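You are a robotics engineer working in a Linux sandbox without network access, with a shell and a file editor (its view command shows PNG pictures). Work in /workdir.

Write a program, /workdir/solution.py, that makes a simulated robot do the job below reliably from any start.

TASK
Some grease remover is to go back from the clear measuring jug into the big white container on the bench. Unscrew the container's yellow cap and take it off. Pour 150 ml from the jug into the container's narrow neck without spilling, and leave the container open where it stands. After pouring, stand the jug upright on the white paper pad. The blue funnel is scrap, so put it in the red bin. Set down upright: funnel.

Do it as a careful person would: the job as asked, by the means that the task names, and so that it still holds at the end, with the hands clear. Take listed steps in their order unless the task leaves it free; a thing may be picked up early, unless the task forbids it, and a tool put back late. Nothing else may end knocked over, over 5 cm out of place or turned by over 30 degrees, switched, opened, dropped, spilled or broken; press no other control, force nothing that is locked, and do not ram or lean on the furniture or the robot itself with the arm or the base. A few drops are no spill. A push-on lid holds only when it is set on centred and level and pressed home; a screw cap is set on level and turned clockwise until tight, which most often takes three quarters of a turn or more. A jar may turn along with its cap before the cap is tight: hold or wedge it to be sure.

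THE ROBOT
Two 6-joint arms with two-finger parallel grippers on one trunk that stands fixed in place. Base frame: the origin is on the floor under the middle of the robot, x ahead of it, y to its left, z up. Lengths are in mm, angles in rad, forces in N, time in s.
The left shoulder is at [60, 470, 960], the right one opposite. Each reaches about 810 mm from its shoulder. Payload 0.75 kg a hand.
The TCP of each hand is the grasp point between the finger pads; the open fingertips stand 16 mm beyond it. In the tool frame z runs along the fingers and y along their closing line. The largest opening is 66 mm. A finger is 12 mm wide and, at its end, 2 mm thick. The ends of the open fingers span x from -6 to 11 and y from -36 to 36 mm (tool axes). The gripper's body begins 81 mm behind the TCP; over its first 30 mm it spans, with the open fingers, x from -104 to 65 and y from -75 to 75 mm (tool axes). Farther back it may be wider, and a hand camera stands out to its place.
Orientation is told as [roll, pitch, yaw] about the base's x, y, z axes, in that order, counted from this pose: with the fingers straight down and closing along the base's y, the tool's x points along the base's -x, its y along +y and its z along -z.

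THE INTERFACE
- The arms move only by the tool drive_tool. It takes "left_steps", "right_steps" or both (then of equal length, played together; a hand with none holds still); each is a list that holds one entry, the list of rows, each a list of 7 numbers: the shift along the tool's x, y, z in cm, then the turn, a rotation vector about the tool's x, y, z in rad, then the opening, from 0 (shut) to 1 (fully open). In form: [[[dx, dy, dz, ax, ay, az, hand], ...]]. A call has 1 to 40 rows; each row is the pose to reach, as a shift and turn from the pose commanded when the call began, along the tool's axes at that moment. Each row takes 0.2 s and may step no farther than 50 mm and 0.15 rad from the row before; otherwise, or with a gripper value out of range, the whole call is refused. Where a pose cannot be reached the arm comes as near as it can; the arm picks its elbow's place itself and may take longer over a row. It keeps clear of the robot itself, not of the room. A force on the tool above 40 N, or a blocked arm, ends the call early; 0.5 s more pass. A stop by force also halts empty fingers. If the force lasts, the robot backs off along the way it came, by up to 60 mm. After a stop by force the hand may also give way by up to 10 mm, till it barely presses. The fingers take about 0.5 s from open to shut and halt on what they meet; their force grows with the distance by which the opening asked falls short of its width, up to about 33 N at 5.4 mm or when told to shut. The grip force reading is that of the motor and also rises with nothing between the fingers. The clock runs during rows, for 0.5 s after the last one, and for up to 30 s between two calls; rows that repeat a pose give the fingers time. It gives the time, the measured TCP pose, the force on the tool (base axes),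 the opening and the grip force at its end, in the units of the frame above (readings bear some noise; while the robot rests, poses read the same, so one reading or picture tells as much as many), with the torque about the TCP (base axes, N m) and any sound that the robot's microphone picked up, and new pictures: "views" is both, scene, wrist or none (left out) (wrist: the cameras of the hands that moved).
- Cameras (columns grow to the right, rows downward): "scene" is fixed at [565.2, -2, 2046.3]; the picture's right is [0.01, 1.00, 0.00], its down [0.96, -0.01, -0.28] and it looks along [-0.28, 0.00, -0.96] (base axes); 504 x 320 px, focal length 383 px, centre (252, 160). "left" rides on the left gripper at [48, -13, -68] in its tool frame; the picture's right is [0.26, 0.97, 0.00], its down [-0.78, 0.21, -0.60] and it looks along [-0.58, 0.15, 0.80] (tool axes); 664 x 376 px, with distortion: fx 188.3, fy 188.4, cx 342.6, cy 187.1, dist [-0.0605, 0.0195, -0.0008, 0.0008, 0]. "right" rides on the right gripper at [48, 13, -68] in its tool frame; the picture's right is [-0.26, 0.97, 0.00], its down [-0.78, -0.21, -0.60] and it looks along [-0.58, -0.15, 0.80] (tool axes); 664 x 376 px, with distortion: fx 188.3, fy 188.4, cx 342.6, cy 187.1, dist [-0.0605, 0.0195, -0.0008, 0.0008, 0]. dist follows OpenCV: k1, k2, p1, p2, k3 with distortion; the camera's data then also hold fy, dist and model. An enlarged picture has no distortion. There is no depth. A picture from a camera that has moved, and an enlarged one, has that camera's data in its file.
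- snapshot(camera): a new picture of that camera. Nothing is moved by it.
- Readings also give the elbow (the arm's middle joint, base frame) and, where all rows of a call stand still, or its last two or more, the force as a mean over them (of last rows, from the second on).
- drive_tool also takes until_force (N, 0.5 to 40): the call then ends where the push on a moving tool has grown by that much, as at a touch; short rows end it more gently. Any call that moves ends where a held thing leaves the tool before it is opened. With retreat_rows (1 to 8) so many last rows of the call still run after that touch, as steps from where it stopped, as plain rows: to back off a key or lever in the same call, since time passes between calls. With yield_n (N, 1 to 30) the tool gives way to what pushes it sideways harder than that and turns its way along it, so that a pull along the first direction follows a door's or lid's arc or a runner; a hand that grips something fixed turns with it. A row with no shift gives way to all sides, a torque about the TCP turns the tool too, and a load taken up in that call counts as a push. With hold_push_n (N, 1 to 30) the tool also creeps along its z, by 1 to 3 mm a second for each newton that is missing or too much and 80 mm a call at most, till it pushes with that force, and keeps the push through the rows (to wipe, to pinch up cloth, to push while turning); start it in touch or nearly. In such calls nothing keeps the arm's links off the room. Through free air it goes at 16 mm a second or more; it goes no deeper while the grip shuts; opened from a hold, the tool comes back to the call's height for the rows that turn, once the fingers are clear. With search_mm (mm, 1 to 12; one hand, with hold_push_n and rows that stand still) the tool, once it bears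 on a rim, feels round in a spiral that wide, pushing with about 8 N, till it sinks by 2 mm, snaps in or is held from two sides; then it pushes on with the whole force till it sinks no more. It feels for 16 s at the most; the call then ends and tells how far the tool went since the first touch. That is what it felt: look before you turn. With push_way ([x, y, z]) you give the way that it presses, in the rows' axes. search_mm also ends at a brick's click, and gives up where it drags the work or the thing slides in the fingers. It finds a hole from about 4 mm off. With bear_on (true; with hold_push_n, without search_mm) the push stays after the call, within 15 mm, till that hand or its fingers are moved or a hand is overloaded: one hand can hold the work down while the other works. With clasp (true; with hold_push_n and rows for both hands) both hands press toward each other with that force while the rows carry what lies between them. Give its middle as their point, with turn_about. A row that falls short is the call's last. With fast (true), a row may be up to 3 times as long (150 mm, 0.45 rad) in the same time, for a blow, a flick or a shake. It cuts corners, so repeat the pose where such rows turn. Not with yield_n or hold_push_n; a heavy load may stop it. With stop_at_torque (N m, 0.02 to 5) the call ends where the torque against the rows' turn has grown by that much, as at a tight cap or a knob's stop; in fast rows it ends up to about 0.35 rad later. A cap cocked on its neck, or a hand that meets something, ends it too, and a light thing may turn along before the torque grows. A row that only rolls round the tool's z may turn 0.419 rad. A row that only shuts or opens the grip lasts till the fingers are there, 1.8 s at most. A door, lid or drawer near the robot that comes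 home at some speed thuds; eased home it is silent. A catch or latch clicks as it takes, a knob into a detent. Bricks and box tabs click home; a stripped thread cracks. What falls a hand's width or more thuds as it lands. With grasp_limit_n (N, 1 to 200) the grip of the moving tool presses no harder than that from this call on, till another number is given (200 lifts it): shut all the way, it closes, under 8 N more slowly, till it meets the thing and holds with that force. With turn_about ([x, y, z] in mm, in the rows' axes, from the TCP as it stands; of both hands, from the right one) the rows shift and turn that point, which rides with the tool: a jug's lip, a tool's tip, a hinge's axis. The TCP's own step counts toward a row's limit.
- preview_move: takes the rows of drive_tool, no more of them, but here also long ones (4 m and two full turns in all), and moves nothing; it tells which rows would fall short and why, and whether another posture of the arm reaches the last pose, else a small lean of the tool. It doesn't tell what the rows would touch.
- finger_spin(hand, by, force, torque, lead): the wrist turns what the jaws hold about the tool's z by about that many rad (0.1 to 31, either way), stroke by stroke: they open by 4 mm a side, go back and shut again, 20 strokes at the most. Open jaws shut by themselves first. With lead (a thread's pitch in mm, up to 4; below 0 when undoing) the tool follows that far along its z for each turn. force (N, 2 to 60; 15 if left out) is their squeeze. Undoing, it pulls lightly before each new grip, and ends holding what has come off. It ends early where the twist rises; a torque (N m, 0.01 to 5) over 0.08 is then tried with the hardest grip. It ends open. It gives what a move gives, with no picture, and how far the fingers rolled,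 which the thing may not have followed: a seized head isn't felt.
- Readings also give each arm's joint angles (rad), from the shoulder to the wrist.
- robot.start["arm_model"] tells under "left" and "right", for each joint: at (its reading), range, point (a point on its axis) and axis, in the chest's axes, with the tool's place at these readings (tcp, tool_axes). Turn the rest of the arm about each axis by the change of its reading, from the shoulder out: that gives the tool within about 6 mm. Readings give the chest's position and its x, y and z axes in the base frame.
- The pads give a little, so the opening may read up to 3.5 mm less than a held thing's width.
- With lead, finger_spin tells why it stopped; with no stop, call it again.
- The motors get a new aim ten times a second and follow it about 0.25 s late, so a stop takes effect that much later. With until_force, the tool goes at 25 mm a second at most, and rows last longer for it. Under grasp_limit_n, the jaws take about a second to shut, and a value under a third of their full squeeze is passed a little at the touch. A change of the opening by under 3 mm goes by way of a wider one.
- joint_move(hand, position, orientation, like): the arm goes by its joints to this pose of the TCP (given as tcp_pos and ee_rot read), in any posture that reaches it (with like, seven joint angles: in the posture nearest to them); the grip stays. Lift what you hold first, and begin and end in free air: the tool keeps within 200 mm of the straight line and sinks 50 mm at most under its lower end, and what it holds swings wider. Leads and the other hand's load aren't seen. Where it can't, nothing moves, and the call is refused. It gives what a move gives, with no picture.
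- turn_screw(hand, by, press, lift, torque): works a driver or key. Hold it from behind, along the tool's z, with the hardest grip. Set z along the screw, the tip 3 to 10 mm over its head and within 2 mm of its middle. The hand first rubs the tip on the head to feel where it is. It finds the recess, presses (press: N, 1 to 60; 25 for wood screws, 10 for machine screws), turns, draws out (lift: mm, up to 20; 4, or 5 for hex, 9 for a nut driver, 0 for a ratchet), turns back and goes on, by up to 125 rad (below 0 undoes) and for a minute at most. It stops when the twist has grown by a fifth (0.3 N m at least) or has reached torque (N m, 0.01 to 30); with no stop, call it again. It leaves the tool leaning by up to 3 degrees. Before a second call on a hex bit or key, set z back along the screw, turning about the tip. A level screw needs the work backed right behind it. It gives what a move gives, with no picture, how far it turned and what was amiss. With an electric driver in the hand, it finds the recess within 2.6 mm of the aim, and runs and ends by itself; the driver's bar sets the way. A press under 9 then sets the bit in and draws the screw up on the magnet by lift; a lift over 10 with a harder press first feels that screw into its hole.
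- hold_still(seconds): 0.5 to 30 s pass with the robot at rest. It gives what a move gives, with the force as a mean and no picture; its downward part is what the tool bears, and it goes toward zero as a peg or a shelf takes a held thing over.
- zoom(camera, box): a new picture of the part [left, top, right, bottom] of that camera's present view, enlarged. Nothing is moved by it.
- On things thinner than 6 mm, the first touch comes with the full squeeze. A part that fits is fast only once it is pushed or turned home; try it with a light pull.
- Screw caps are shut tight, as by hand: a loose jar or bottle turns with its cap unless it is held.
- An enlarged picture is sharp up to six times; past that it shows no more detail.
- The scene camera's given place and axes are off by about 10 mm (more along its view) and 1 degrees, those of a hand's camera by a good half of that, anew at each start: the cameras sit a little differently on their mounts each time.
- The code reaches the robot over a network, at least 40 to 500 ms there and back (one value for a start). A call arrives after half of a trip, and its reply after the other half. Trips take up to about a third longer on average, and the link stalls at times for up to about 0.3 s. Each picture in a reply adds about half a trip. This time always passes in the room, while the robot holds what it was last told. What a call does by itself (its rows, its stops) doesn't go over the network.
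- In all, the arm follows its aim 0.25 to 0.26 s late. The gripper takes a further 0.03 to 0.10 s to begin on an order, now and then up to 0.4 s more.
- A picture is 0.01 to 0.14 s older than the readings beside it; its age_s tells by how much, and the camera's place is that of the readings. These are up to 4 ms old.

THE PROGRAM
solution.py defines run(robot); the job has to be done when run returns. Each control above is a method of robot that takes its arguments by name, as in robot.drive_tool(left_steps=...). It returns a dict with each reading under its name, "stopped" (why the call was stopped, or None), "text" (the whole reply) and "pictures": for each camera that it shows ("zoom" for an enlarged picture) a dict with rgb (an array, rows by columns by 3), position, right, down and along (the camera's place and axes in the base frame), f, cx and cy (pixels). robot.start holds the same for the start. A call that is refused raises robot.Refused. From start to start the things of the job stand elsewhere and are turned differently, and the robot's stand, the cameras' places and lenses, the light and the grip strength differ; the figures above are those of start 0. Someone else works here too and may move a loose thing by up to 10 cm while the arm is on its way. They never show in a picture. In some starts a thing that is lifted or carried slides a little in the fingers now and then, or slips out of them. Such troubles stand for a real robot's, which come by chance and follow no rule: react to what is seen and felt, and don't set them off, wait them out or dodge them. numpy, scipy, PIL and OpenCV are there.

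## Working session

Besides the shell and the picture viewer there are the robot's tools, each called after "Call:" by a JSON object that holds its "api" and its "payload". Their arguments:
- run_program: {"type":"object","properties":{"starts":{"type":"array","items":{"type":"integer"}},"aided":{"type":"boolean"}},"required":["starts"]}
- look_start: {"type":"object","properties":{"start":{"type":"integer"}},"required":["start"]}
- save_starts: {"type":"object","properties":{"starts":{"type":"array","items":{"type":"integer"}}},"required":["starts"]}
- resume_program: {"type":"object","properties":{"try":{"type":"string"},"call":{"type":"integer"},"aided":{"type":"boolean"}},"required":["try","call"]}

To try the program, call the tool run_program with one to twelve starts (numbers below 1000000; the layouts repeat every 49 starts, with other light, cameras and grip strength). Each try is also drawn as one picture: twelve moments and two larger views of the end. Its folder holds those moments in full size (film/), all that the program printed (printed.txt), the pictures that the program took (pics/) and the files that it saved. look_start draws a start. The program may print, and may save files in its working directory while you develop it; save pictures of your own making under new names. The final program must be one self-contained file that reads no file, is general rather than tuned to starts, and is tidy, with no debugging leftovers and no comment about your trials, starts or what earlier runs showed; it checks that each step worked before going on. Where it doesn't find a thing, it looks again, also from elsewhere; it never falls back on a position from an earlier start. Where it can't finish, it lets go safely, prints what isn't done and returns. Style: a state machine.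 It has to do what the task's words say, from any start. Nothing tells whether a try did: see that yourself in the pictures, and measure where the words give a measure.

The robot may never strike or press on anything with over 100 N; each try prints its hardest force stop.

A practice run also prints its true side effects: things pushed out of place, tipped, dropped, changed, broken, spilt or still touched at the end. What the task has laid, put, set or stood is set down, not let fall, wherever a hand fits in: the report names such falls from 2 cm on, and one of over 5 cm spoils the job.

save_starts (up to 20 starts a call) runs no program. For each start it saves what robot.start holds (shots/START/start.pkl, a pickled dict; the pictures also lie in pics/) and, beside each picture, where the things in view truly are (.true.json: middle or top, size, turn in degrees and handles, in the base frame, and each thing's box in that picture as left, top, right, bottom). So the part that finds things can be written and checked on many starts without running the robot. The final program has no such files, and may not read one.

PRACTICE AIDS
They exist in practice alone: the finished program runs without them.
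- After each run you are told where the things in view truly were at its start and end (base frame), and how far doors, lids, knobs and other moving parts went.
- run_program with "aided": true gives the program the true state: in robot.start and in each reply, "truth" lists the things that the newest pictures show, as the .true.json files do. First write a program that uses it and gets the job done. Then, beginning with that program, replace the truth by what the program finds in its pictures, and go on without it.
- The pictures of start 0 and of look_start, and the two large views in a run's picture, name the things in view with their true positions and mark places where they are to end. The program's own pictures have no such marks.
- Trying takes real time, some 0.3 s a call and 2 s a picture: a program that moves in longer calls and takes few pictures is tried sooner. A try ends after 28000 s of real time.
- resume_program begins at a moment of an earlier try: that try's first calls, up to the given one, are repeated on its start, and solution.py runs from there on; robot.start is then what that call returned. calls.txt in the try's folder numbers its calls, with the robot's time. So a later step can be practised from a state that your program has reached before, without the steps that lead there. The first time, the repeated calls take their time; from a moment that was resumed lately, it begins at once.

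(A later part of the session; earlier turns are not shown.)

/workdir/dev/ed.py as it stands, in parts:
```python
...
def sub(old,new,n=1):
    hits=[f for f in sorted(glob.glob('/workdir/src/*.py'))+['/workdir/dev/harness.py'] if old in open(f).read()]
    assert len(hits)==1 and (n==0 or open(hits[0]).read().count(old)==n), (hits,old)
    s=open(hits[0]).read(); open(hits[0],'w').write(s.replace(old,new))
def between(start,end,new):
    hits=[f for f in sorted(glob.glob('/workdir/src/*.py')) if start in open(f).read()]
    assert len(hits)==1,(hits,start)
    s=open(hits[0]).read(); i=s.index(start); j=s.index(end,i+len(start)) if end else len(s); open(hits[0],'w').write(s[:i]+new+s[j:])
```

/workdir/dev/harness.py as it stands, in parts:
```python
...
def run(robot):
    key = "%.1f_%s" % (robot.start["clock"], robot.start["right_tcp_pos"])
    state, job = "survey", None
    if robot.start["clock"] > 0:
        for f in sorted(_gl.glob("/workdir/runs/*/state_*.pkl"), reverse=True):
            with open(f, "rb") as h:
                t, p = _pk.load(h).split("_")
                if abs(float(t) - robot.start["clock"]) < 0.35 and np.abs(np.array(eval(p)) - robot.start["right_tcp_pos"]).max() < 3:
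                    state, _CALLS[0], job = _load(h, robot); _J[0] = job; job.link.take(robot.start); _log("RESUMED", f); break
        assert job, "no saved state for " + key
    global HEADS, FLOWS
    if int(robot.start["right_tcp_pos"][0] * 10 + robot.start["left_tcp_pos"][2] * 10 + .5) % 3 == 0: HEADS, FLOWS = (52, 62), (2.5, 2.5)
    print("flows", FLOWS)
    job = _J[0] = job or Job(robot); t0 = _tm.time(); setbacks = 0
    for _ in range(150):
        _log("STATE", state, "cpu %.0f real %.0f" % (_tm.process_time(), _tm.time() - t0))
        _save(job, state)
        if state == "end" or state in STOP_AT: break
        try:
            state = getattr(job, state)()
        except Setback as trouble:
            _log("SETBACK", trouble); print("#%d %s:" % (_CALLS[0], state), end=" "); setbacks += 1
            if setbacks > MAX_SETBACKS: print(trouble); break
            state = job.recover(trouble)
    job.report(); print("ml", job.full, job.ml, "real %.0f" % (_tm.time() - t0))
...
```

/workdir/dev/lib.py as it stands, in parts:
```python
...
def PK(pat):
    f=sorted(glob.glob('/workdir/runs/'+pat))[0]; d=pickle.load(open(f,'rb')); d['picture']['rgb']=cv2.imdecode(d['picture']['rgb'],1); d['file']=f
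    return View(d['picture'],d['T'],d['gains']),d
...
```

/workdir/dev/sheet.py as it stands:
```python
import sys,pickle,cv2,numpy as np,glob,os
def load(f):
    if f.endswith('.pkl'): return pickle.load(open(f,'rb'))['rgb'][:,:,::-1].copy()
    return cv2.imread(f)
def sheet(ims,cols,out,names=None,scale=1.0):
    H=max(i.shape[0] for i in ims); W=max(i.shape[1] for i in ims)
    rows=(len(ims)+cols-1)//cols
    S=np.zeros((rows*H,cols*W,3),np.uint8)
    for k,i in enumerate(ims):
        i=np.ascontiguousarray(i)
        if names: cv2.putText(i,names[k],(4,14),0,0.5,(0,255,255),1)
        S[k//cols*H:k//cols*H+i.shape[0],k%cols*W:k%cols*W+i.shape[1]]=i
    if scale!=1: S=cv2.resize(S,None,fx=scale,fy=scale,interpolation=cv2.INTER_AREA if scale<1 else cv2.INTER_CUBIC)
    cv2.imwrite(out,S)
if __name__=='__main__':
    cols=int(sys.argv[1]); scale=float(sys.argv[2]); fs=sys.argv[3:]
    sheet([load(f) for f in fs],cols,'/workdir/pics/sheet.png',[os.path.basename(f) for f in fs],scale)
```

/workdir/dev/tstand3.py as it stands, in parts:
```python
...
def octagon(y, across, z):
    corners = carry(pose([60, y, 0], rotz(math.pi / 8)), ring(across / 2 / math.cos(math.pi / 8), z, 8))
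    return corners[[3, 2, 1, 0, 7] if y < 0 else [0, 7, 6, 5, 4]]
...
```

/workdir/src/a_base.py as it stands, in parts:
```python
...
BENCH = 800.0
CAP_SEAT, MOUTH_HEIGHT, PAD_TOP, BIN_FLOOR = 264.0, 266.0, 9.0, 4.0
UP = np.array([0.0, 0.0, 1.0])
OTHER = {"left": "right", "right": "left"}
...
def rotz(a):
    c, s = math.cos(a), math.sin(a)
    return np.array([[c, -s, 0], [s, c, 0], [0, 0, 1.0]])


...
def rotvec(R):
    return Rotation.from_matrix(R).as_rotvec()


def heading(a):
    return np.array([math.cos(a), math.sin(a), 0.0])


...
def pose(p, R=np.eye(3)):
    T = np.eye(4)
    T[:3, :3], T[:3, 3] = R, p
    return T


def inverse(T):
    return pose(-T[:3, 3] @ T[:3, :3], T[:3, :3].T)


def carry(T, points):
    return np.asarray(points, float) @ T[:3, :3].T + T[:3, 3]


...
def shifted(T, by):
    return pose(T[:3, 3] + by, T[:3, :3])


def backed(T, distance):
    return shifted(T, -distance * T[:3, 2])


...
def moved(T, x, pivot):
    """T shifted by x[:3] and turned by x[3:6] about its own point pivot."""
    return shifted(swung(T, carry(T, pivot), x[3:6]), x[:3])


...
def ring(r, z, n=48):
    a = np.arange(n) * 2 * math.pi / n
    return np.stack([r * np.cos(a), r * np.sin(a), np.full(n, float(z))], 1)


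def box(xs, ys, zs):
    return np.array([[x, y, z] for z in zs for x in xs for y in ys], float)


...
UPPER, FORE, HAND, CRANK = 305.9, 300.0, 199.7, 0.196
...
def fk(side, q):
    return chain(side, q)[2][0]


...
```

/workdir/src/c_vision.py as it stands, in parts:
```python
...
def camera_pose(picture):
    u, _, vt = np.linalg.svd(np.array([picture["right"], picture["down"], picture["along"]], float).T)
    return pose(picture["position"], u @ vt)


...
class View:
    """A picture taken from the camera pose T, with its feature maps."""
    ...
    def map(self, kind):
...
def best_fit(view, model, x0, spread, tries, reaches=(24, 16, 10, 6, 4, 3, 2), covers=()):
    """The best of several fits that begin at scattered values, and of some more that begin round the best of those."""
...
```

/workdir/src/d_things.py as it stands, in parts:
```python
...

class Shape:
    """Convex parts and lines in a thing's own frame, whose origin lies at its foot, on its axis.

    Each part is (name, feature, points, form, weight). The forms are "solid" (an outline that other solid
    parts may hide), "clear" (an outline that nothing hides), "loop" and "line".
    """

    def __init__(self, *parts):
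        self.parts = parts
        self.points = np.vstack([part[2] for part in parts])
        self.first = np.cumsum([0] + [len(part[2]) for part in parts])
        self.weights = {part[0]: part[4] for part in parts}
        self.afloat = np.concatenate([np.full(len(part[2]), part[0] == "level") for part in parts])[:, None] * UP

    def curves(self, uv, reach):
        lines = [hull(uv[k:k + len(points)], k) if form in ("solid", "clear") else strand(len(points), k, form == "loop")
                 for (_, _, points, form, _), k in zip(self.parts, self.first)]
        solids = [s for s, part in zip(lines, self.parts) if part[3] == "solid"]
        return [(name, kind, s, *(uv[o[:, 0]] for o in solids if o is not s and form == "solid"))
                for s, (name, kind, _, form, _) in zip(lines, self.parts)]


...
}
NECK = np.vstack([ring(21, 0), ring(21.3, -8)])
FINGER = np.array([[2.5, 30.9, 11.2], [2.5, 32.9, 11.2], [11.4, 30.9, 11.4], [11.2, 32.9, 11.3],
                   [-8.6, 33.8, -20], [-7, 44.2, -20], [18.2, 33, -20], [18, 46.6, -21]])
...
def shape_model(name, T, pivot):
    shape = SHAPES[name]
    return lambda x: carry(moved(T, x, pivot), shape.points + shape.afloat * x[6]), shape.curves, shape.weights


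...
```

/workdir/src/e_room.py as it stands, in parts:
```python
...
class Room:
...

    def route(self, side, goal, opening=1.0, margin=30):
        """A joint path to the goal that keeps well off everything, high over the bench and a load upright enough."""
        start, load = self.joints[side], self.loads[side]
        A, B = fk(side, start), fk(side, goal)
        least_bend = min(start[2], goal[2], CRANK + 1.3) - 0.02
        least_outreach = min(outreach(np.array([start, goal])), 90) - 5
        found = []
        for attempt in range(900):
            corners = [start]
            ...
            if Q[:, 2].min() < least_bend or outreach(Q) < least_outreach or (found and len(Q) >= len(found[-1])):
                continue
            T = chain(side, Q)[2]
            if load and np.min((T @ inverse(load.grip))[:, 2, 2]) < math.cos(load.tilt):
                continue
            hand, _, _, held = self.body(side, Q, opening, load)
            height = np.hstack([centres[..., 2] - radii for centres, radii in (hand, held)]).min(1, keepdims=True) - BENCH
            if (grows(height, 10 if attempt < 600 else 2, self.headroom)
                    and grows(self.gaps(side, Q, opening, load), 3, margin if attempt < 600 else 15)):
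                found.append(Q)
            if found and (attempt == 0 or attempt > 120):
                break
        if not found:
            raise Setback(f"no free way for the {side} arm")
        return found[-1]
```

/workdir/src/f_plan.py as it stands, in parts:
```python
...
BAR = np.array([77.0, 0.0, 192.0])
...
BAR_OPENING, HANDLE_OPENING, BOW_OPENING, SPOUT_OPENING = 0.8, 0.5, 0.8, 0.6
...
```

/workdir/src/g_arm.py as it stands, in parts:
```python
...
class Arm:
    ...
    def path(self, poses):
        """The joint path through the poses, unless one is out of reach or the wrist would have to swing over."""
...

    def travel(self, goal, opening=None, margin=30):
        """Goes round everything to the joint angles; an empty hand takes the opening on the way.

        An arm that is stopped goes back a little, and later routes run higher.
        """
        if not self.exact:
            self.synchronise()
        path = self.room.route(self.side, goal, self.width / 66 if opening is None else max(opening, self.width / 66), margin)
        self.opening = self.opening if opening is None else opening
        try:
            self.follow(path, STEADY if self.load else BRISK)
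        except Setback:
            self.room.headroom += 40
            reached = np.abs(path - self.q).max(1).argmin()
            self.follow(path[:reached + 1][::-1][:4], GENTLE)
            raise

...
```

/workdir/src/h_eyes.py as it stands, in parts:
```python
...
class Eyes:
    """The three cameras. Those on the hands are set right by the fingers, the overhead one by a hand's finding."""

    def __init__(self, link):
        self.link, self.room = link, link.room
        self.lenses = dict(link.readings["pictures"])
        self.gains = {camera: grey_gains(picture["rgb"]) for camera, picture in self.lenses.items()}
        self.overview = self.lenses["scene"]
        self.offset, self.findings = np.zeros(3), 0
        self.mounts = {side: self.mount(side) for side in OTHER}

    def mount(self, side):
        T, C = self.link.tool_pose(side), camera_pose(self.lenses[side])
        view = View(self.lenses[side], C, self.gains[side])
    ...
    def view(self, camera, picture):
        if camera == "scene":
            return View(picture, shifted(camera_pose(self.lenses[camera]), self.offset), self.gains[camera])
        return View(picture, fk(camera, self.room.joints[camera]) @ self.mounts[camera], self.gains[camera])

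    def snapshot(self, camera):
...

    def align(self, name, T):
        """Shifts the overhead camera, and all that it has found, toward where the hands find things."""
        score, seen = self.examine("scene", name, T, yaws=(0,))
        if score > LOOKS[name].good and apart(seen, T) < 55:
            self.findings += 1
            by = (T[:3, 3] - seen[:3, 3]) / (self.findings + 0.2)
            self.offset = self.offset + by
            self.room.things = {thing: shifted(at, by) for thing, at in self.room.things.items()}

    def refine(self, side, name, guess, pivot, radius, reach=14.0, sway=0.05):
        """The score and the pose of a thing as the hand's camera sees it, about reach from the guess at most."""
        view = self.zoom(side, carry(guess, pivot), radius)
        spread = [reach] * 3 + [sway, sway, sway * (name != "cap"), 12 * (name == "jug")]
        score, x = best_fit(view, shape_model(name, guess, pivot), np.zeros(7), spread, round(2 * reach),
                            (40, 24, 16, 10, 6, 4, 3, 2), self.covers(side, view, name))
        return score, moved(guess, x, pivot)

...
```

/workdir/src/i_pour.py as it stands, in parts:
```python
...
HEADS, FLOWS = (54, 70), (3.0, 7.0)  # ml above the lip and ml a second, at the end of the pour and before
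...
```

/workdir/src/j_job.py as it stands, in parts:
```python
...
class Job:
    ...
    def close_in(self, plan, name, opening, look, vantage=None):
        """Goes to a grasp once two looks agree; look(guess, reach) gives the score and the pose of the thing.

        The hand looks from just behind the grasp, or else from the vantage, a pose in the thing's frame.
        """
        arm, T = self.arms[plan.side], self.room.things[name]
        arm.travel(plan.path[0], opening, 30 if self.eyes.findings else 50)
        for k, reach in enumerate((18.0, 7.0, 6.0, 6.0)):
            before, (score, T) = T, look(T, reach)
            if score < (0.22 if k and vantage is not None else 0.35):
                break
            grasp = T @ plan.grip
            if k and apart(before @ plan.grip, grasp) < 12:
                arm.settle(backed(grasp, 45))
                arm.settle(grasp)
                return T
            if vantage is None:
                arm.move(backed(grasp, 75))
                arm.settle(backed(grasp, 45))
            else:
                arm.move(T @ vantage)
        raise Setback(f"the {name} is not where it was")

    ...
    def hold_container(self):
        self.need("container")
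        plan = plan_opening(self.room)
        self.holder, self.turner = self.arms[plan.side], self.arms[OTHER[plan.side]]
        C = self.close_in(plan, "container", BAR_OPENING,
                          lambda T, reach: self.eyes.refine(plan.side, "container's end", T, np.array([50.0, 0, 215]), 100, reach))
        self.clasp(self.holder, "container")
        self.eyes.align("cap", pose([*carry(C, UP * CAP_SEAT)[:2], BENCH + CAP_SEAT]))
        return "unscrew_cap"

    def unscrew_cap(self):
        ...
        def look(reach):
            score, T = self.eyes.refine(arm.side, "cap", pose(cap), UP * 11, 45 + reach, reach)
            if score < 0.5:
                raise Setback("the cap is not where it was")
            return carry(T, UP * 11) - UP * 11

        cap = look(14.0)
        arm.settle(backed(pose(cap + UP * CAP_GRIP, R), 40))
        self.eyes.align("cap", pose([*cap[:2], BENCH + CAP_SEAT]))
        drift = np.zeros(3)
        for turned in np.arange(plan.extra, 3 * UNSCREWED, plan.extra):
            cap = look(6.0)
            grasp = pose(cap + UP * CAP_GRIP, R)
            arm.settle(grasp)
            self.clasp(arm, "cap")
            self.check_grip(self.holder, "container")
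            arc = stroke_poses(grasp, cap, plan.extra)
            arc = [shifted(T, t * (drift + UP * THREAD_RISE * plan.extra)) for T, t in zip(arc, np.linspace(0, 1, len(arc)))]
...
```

View /workdir/pics/sheet.png

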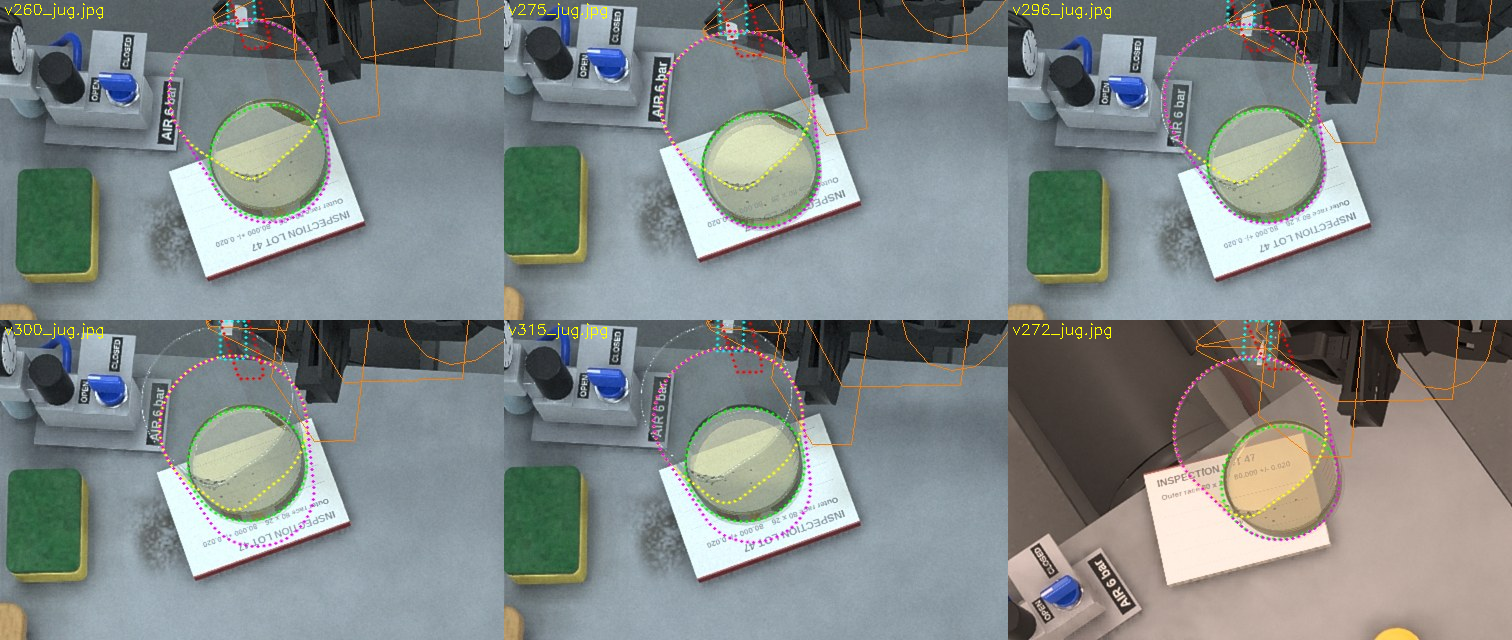

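```bash
cd /workdir; cat dev/ed.py; cat > /tmp/e1.py <<'E'
exec(open('/workdir/dev/ed.py').read())
sub('''NECK = np.vstack([ring(21, 0), ring(21.3, -8)])
''','''STAND = Shape(("plate", "dark", box((-240, 178), (-602, 602), (775, 830)), "clear", 1),
              ("mast", "white", ring(43.5, 838) + [-205, 0, 0], "clear", 0.3),
              ("left foot", "white", octagon(470, 201)[[0, 7, 6, 5, 4]], "line", 0.3),
              ("left post", "dark", octagon(470, 121)[[0, 7, 6, 5]], "line", 0.3),
              ("right foot", "white", octagon(-470, 201)[[3, 2, 1, 0, 7]], "line", 0.3),
              ("right post", "dark", octagon(-470, 121)[[2, 1, 0, 7]], "line", 0.3))
NECK = np.vstack([ring(21, 0), ring(21.3, -8)])
''')
sub('''class Shape:
''','''def octagon(y, across):
    """A part of an arm's base on the robot's stand."""
    return carry(pose([60, y, 839], rotz(math.pi / 8)), ring(across / 2 / math.cos(math.pi / 8), 0, 8))


class Shape:
''')
sub('''"""The three cameras. Those on the hands are set right by the fingers, the overhead one by a hand's finding."""''',
    '''"""The three cameras. Those on the hands are set right by the fingers, the overhead one by the robot's stand."""''')
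sub('''        self.offset, self.findings = np.zeros(3), 0
        self.mounts = {side: self.mount(side) for side in OTHER}

    def mount(self, side):
''','''        self.mounts = {"scene": self.overhead_mount(), **{side: self.hand_mount(side) for side in OTHER}}

    def overhead_mount(self):
        C = camera_pose(self.overview)
        model = lambda x: carry(moved(np.eye(4), x, C[:3, 3]), STAND.points), STAND.curves, STAND.weights
        score, x = best_fit(View(self.overview, C, self.gains["scene"]), model, np.zeros(6), [8, 8, 12, 0.015, 0.015, 0.015], 120,
                            (16, 10, 6, 4, 3, 2))
        return inverse(moved(np.eye(4), x * (score > 0.3), C[:3, 3])) @ C

    def hand_mount(self, side):
''')
sub('''        if camera == "scene":
            return View(picture, shifted(camera_pose(self.lenses[camera]), self.offset), self.gains[camera])
        return View(picture, fk(camera, self.room.joints[camera]) @ self.mounts[camera], self.gains[camera])
''','''        carrier = np.eye(4) if camera == "scene" else fk(camera, self.room.joints[camera])
        return View(picture, carrier @ self.mounts[camera], self.gains[camera])
''')
between('    def align(self, name, T):','    def refine(self, side','')
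sub('''        self.eyes.align("cap", pose([*carry(C, UP * CAP_SEAT)[:2], BENCH + CAP_SEAT]))
''','')
sub('''        C = self.close_in(plan, "container", BAR_OPENING,
                          lambda T''','''        self.close_in(plan, "container", BAR_OPENING,
                      lambda T''')
sub('''        self.eyes.align("cap", pose([*cap[:2], BENCH + CAP_SEAT]))
''','')
sub("arm.travel(plan.path[0], opening, 30 if self.eyes.findings else 50)","arm.travel(plan.path[0], opening)")
sub('''    def travel(self, goal, opening=None, margin=30):''','''    def travel(self, goal, opening=None):''')
sub('''max(opening, self.width / 66), margin)''','''max(opening, self.width / 66))''')
sub('''    def route(self, side, goal, opening=1.0, margin=30):''','''    def route(self, side, goal, opening=1.0):''')
sub('''3, margin if attempt < 600 else 15)''','''3, 35 if attempt < 600 else 15)''')
sub("(0.22 if k and vantage is not None else 0.35)","(0.22 if k else 0.35)")
E
python3 /tmp/e1.py; sed -i '/"align"/d' dev/harness.py; python3 - <<'E'
s=open('/workdir/dev/harness.py').read()
a=s.index("    global HEADS, FLOWS"); b=s.index("    job = _J[0] = job or Job")
open('/workdir/dev/harness.py','w').write(s[:a]+s[b:])
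E
cat > dev/tref.py <<'E'
exec(open('/workdir/dev/lib.py').read())
from multiprocessing import Pool
import re
def firsts(tag,states):
    out=[]
    for f in sorted(glob.glob('/workdir/runs/03[0-9]_*/log.txt')+glob.glob('/workdir/runs/04[0-9]_*/log.txt')):
        new=False; seen=0
        for l in open(f):
            m=re.search(r'STATE (\w+)',l)
            if m: new=m[1] in states
            m=re.search(r'(v\d+_%s)\b'%tag,l)
            if m and new and seen<2: out.append(f[len('/workdir/runs/'):-7]+m[1]+'.pk'); new=False; seen+=1
    return out
def truepose(d,name,back=0):
    for t in d['truth'] or []:
        if t['name'].endswith(name): a=math.radians(t['yaw']); return pose(np.array([*t['centre'][:2],800.])-back*heading(a),rotz(a))
E
cat > dev/tref1.py <<'E'
exec(open('/workdir/dev/tref.py').read())
name="container's end"; piv=np.array([50.,0,215])
def go(f):
    v,d=PK(f); G=truepose(d,'container')
    if G is None: return None
    side=d['camera']; T=fk(side,d['joints'][side]); wrist=carry(inverse(G),backed(T,HAND)[:3,3]); res=[]
    for pivot,spread,tries,reaches in ((piv,[18]*3+[.05]*3,36,(40,24,16,10,6,4,3,2)),(wrist,[10]*3+[.05]*3,36,(40,24,16,10,6,4,3,2)),(wrist,[10]*3+[.05]*3,60,(24,16,10,6,3,2))):
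        for k in range(3):
            t=time.time(); sc,x=best_fit(v,shape_model(name,G,pivot),np.zeros(7),spread+[0],tries,reaches,d['covers']); S=moved(G,x,pivot)
            res.append((sc,carry(S,BAR),time.time()-t,S))
    b=max(res,key=lambda r:r[0]); S=b[3]; W=carry(G,wrist)
    return f,b[0],[int(np.linalg.norm(r[1]-b[1])) for r in res],(b[1]-carry(G,BAR)).round(),(carry(S,wrist)-W).round(),np.degrees(rotvec(S[:3,:3]@G[:3,:3].T)).round(1),[round(r[2],1) for r in res[::3]]
if __name__=='__main__':
    for r in Pool(2).map(go,firsts('rcontainersend',('hold_container',))):
        if r: print(r[0][:17],'%.2f'%r[1],*r[2:])
E
time python3 dev/tref1.py
```

```text
import glob
def sub(old,new,n=1):
    hits=[f for f in sorted(glob.glob('/workdir/src/*.py'))+['/workdir/dev/harness.py'] if old in open(f).read()]
    assert len(hits)==1 and (n==0 or open(hits[0]).read().count(old)==n), (hits,old)
    s=open(hits[0]).read(); open(hits[0],'w').write(s.replace(old,new))
def between(start,end,new):
    hits=[f for f in sorted(glob.glob('/workdir/src/*.py')) if start in open(f).read()]
    assert len(hits)==1,(hits,start)
    s=open(hits[0]).read(); i=s.index(start); j=s.index(end,i+len(start)) if end else len(s); open(hits[0],'w').write(s[:i]+new+s[j:])
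032_start0/v025_r 0.62 [0, 3, 3, 3, 0, 3, 3, 3, 0] [-3. 11. 12.] [-4.  7.  5.] [ 1.  -1.2  0.4] [1.8, 1.7, 2.1]
032_start1/v013_r 0.61 [0, 0, 0, 0, 0, 0, 0, 0, 0] [22.  1. 12.] [ 5.  5. -0.] [-2.5 -2.2  2.8] [1.4, 1.6, 2.0]
032_start26/v011_ 0.62 [0, 5, 5, 5, 1, 1, 1, 1, 3] [ 7. -2. 15.] [-1.  0.  8.] [-1.5  2.4  2.5] [1.6, 1.7, 2.2]
032_start3/v013_r 0.62 [2, 0, 0, 0, 0, 0, 2, 0, 1] [-5. -2. 12.] [-6. -0.  8.] [-1.1 -1.4 -0.4] [1.6, 1.7, 2.0]
032_start30/v011_ 0.62 [3, 0, 0, 0, 0, 0, 0, 3, 1] [22.  9. 10.] [10.  4.  6.] [-1.5  1.   3.6] [1.7, 1.8, 2.1]
032_start4/v011_r 0.59 [0, 0, 0, 0, 0, 0, 0, 0, 0] [17.  1.  8.] [ 3.  6. -4.] [-2.8 -3.3  1.9] [1.7, 1.6, 2.1]
032_start5/v011_r 0.62 [0, 0, 0, 0, 0, 0, 0, 0, 0] [ 4. -5.  3.] [ 2. -8. 11.] [ 1.5 -2.1 -0.3] [1.4, 1.5, 1.9]
032_start7/v011_r 0.59 [0, 0, 0, 0, 0, 0, 0, 0, 0] [16. -1. 13.] [6. 3. 1.] [-2.5 -0.8  1.8] [1.6, 1.7, 2.2]
034_start0/v014_r 0.62 [2, 3, 2, 2, 4, 4, 4, 1, 0] [-2. 11. 13.] [-4.  7.  3.] [ 1.3 -1.6  0.5] [1.8, 1.8, 2.2]
034_start10/v015_ 0.61 [1, 1, 2, 1, 1, 0, 4, 1, 7] [-4. -6. -1.] [ -2. -12.  14.] [ 3.5 -2.  -1.3] [1.7, 1.7, 2.1]
034_start11/v014_ 0.62 [0, 3, 6, 1, 1, 1, 1, 1, 1] [27. -1.  8.] [ 8.  1. 12.] [ 0.7 -0.8  3.8] [1.5, 1.5, 2.0]
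034_start2/v020_r 0.63 [4, 4, 0, 0, 3, 4, 4, 2, 0] [19. -0. -3.] [ 8. -2.  3.] [ 1.1 -3.6  1.1] [1.5, 1.4, 1.9]
034_start26/v013_ 0.63 [0, 2, 2, 0, 2, 2, 2, 0, 2] [ 8. -2. 16.] [-1.  0.  9.] [-1.6  2.1  2.5] [1.6, 1.7, 2.1]
034_start30/v013_ 0.61 [0, 0, 0, 0, 1, 0, 1, 0, 1] [23.  8. 10.] [10.  4.  6.] [-1.3  0.8  3.6] [1.7, 1.6, 1.9]
034_start6/v013_r 0.58 [0, 0, 0, 0, 0, 0, 0, 0, 0] [ 1.  1. 12.] [ 5. -5.  1.] [ 2.7  1.9 -0.1] [1.6, 1.5, 2.1]
034_start7/v016_r 0.61 [0, 0, 0, 0, 0, 0, 0, 0, 0] [16. -1. 12.] [ 6.  4. -2.] [-2.7 -0.5  2. ] [1.6, 1.6, 2.1]
034_start8/v013_r 0.58 [2, 2, 1, 0, 0, 0, 2, 0, 0] [-24.  -7. -13.] [ -5. -13.   1.] [ 3.1 -1.9 -5. ] [1.6, 1.5, 1.9]
034_start9/v013_r 0.61 [0, 0, 0, 0, 0, 0, 0, 0, 0] [ 6. -4. 21.] [2. 2. 2.] [-3.7 -0.5  0.6] [1.7, 1.6, 2.1]
035_start12/v015_ 0.62 [0, 0, 0, 0, 1, 1, 1, 2, 0] [ 1. -7. -7.] [  4. -14.  10.] [ 3.4 -2.5 -1.5] [1.7, 1.5, 1.9]
035_start13/v012_ 0.57 [4, 4, 5, 0, 4, 0, 5, 5, 4] [-5. -7.  8.] [-2. -6.  9.] [ 0.1  0.  -0.9] [1.4, 1.4, 2.0]
035_start14/v014_ 0.59 [0, 0, 0, 0, 0, 0, 1, 0, 0] [-3. -2.  2.] [-3.  1. -7.] [-1.9 -0.  -0. ] [1.7, 1.6, 2.0]
035_start15/v013_ 0.57 [0, 0, 0, 0, 4, 3, 4, 1, 7] [-14.   4.  -4.] [-8. 15. 16.] [-4.1 -0.3  1.5] [1.4, 1.4, 1.7]
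035_start16/v017_ 0.58 [0, 2, 0, 2, 2, 2, 2, 0, 2] [ 8. -3.  2.] [  4.   7. -19.] [-4.3  1.5  1.3] [1.4, 1.6, 2.2]
035_start17/v021_ 0.60 [3, 3, 3, 3, 3, 0, 3, 3, 0] [ 8. -3.  2.] [ 8. -6.  8.] [0.6 4.7 1.6] [1.8, 1.8, 2.2]
035_start17/v043_ 0.61 [0, 1, 1, 0, 5, 0, 3, 5, 5] [ 7. -3.  2.] [ 8. -6. 10.] [0.9 4.9 1.6] [1.8, 1.7, 2.1]
035_start18/v013_ 0.61 [0, 0, 0, 0, 0, 0, 0, 0, 0] [15. -1. -3.] [ 8.  2. -9.] [-1.1  0.3  1.6] [1.6, 1.6, 2.0]
035_start18/v029_ 0.63 [0, 0, 0, 0, 0, 0, 0, 0, 0] [16. -1. -1.] [ 7.  2. -4.] [-0.7 -0.1  1.8] [1.6, 1.5, 1.8]
035_start19/v013_ 0.53 [4, 0, 0, 2, 0, 0, 0, 2, 0] [17. -0. 19.] [ 7. -7.  7.] [ 1.4  4.2 -3.6] [1.3, 1.7, 2.2]
035_start19/v032_ 0.54 [0, 1, 0, 0, 0, 0, 0, 4, 0] [18. -3. 16.] [  4. -12.   1.] [ 1.9  4.8 -4.6] [1.6, 1.5, 2.0]
035_start20/v015_ 0.60 [0, 0, 0, 1, 0, 0, 0, 0, 1] [-7. -1.  7.] [-6.  3. -7.] [-2.8  0.4 -0.1] [1.7, 1.6, 2.1]
035_start21/v013_ 0.57 [0, 0, 0, 2, 2, 2, 2, 3, 2] [-5.  1. 12.] [-2.  3. 16.] [-0.7  1.6  0.2] [1.6, 1.5, 2.0]
035_start22/v013_ 0.62 [1, 0, 1, 1, 1, 1, 1, 1, 1] [-1.  2. 23.] [ -8.  12. -10.] [-6.6  4.1  2.7] [1.6, 1.6, 2.1]
035_start6/v013_r 0.56 [0, 0, 5, 5, 5, 4, 4, 4, 5] [1. 3. 7.] [ -0. -10. -18.] [ 5.8  1.3 -0.9] [1.6, 1.6, 2.1]
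real	4m40.411s
user	8m32.676s
sys	0m0.247s
```

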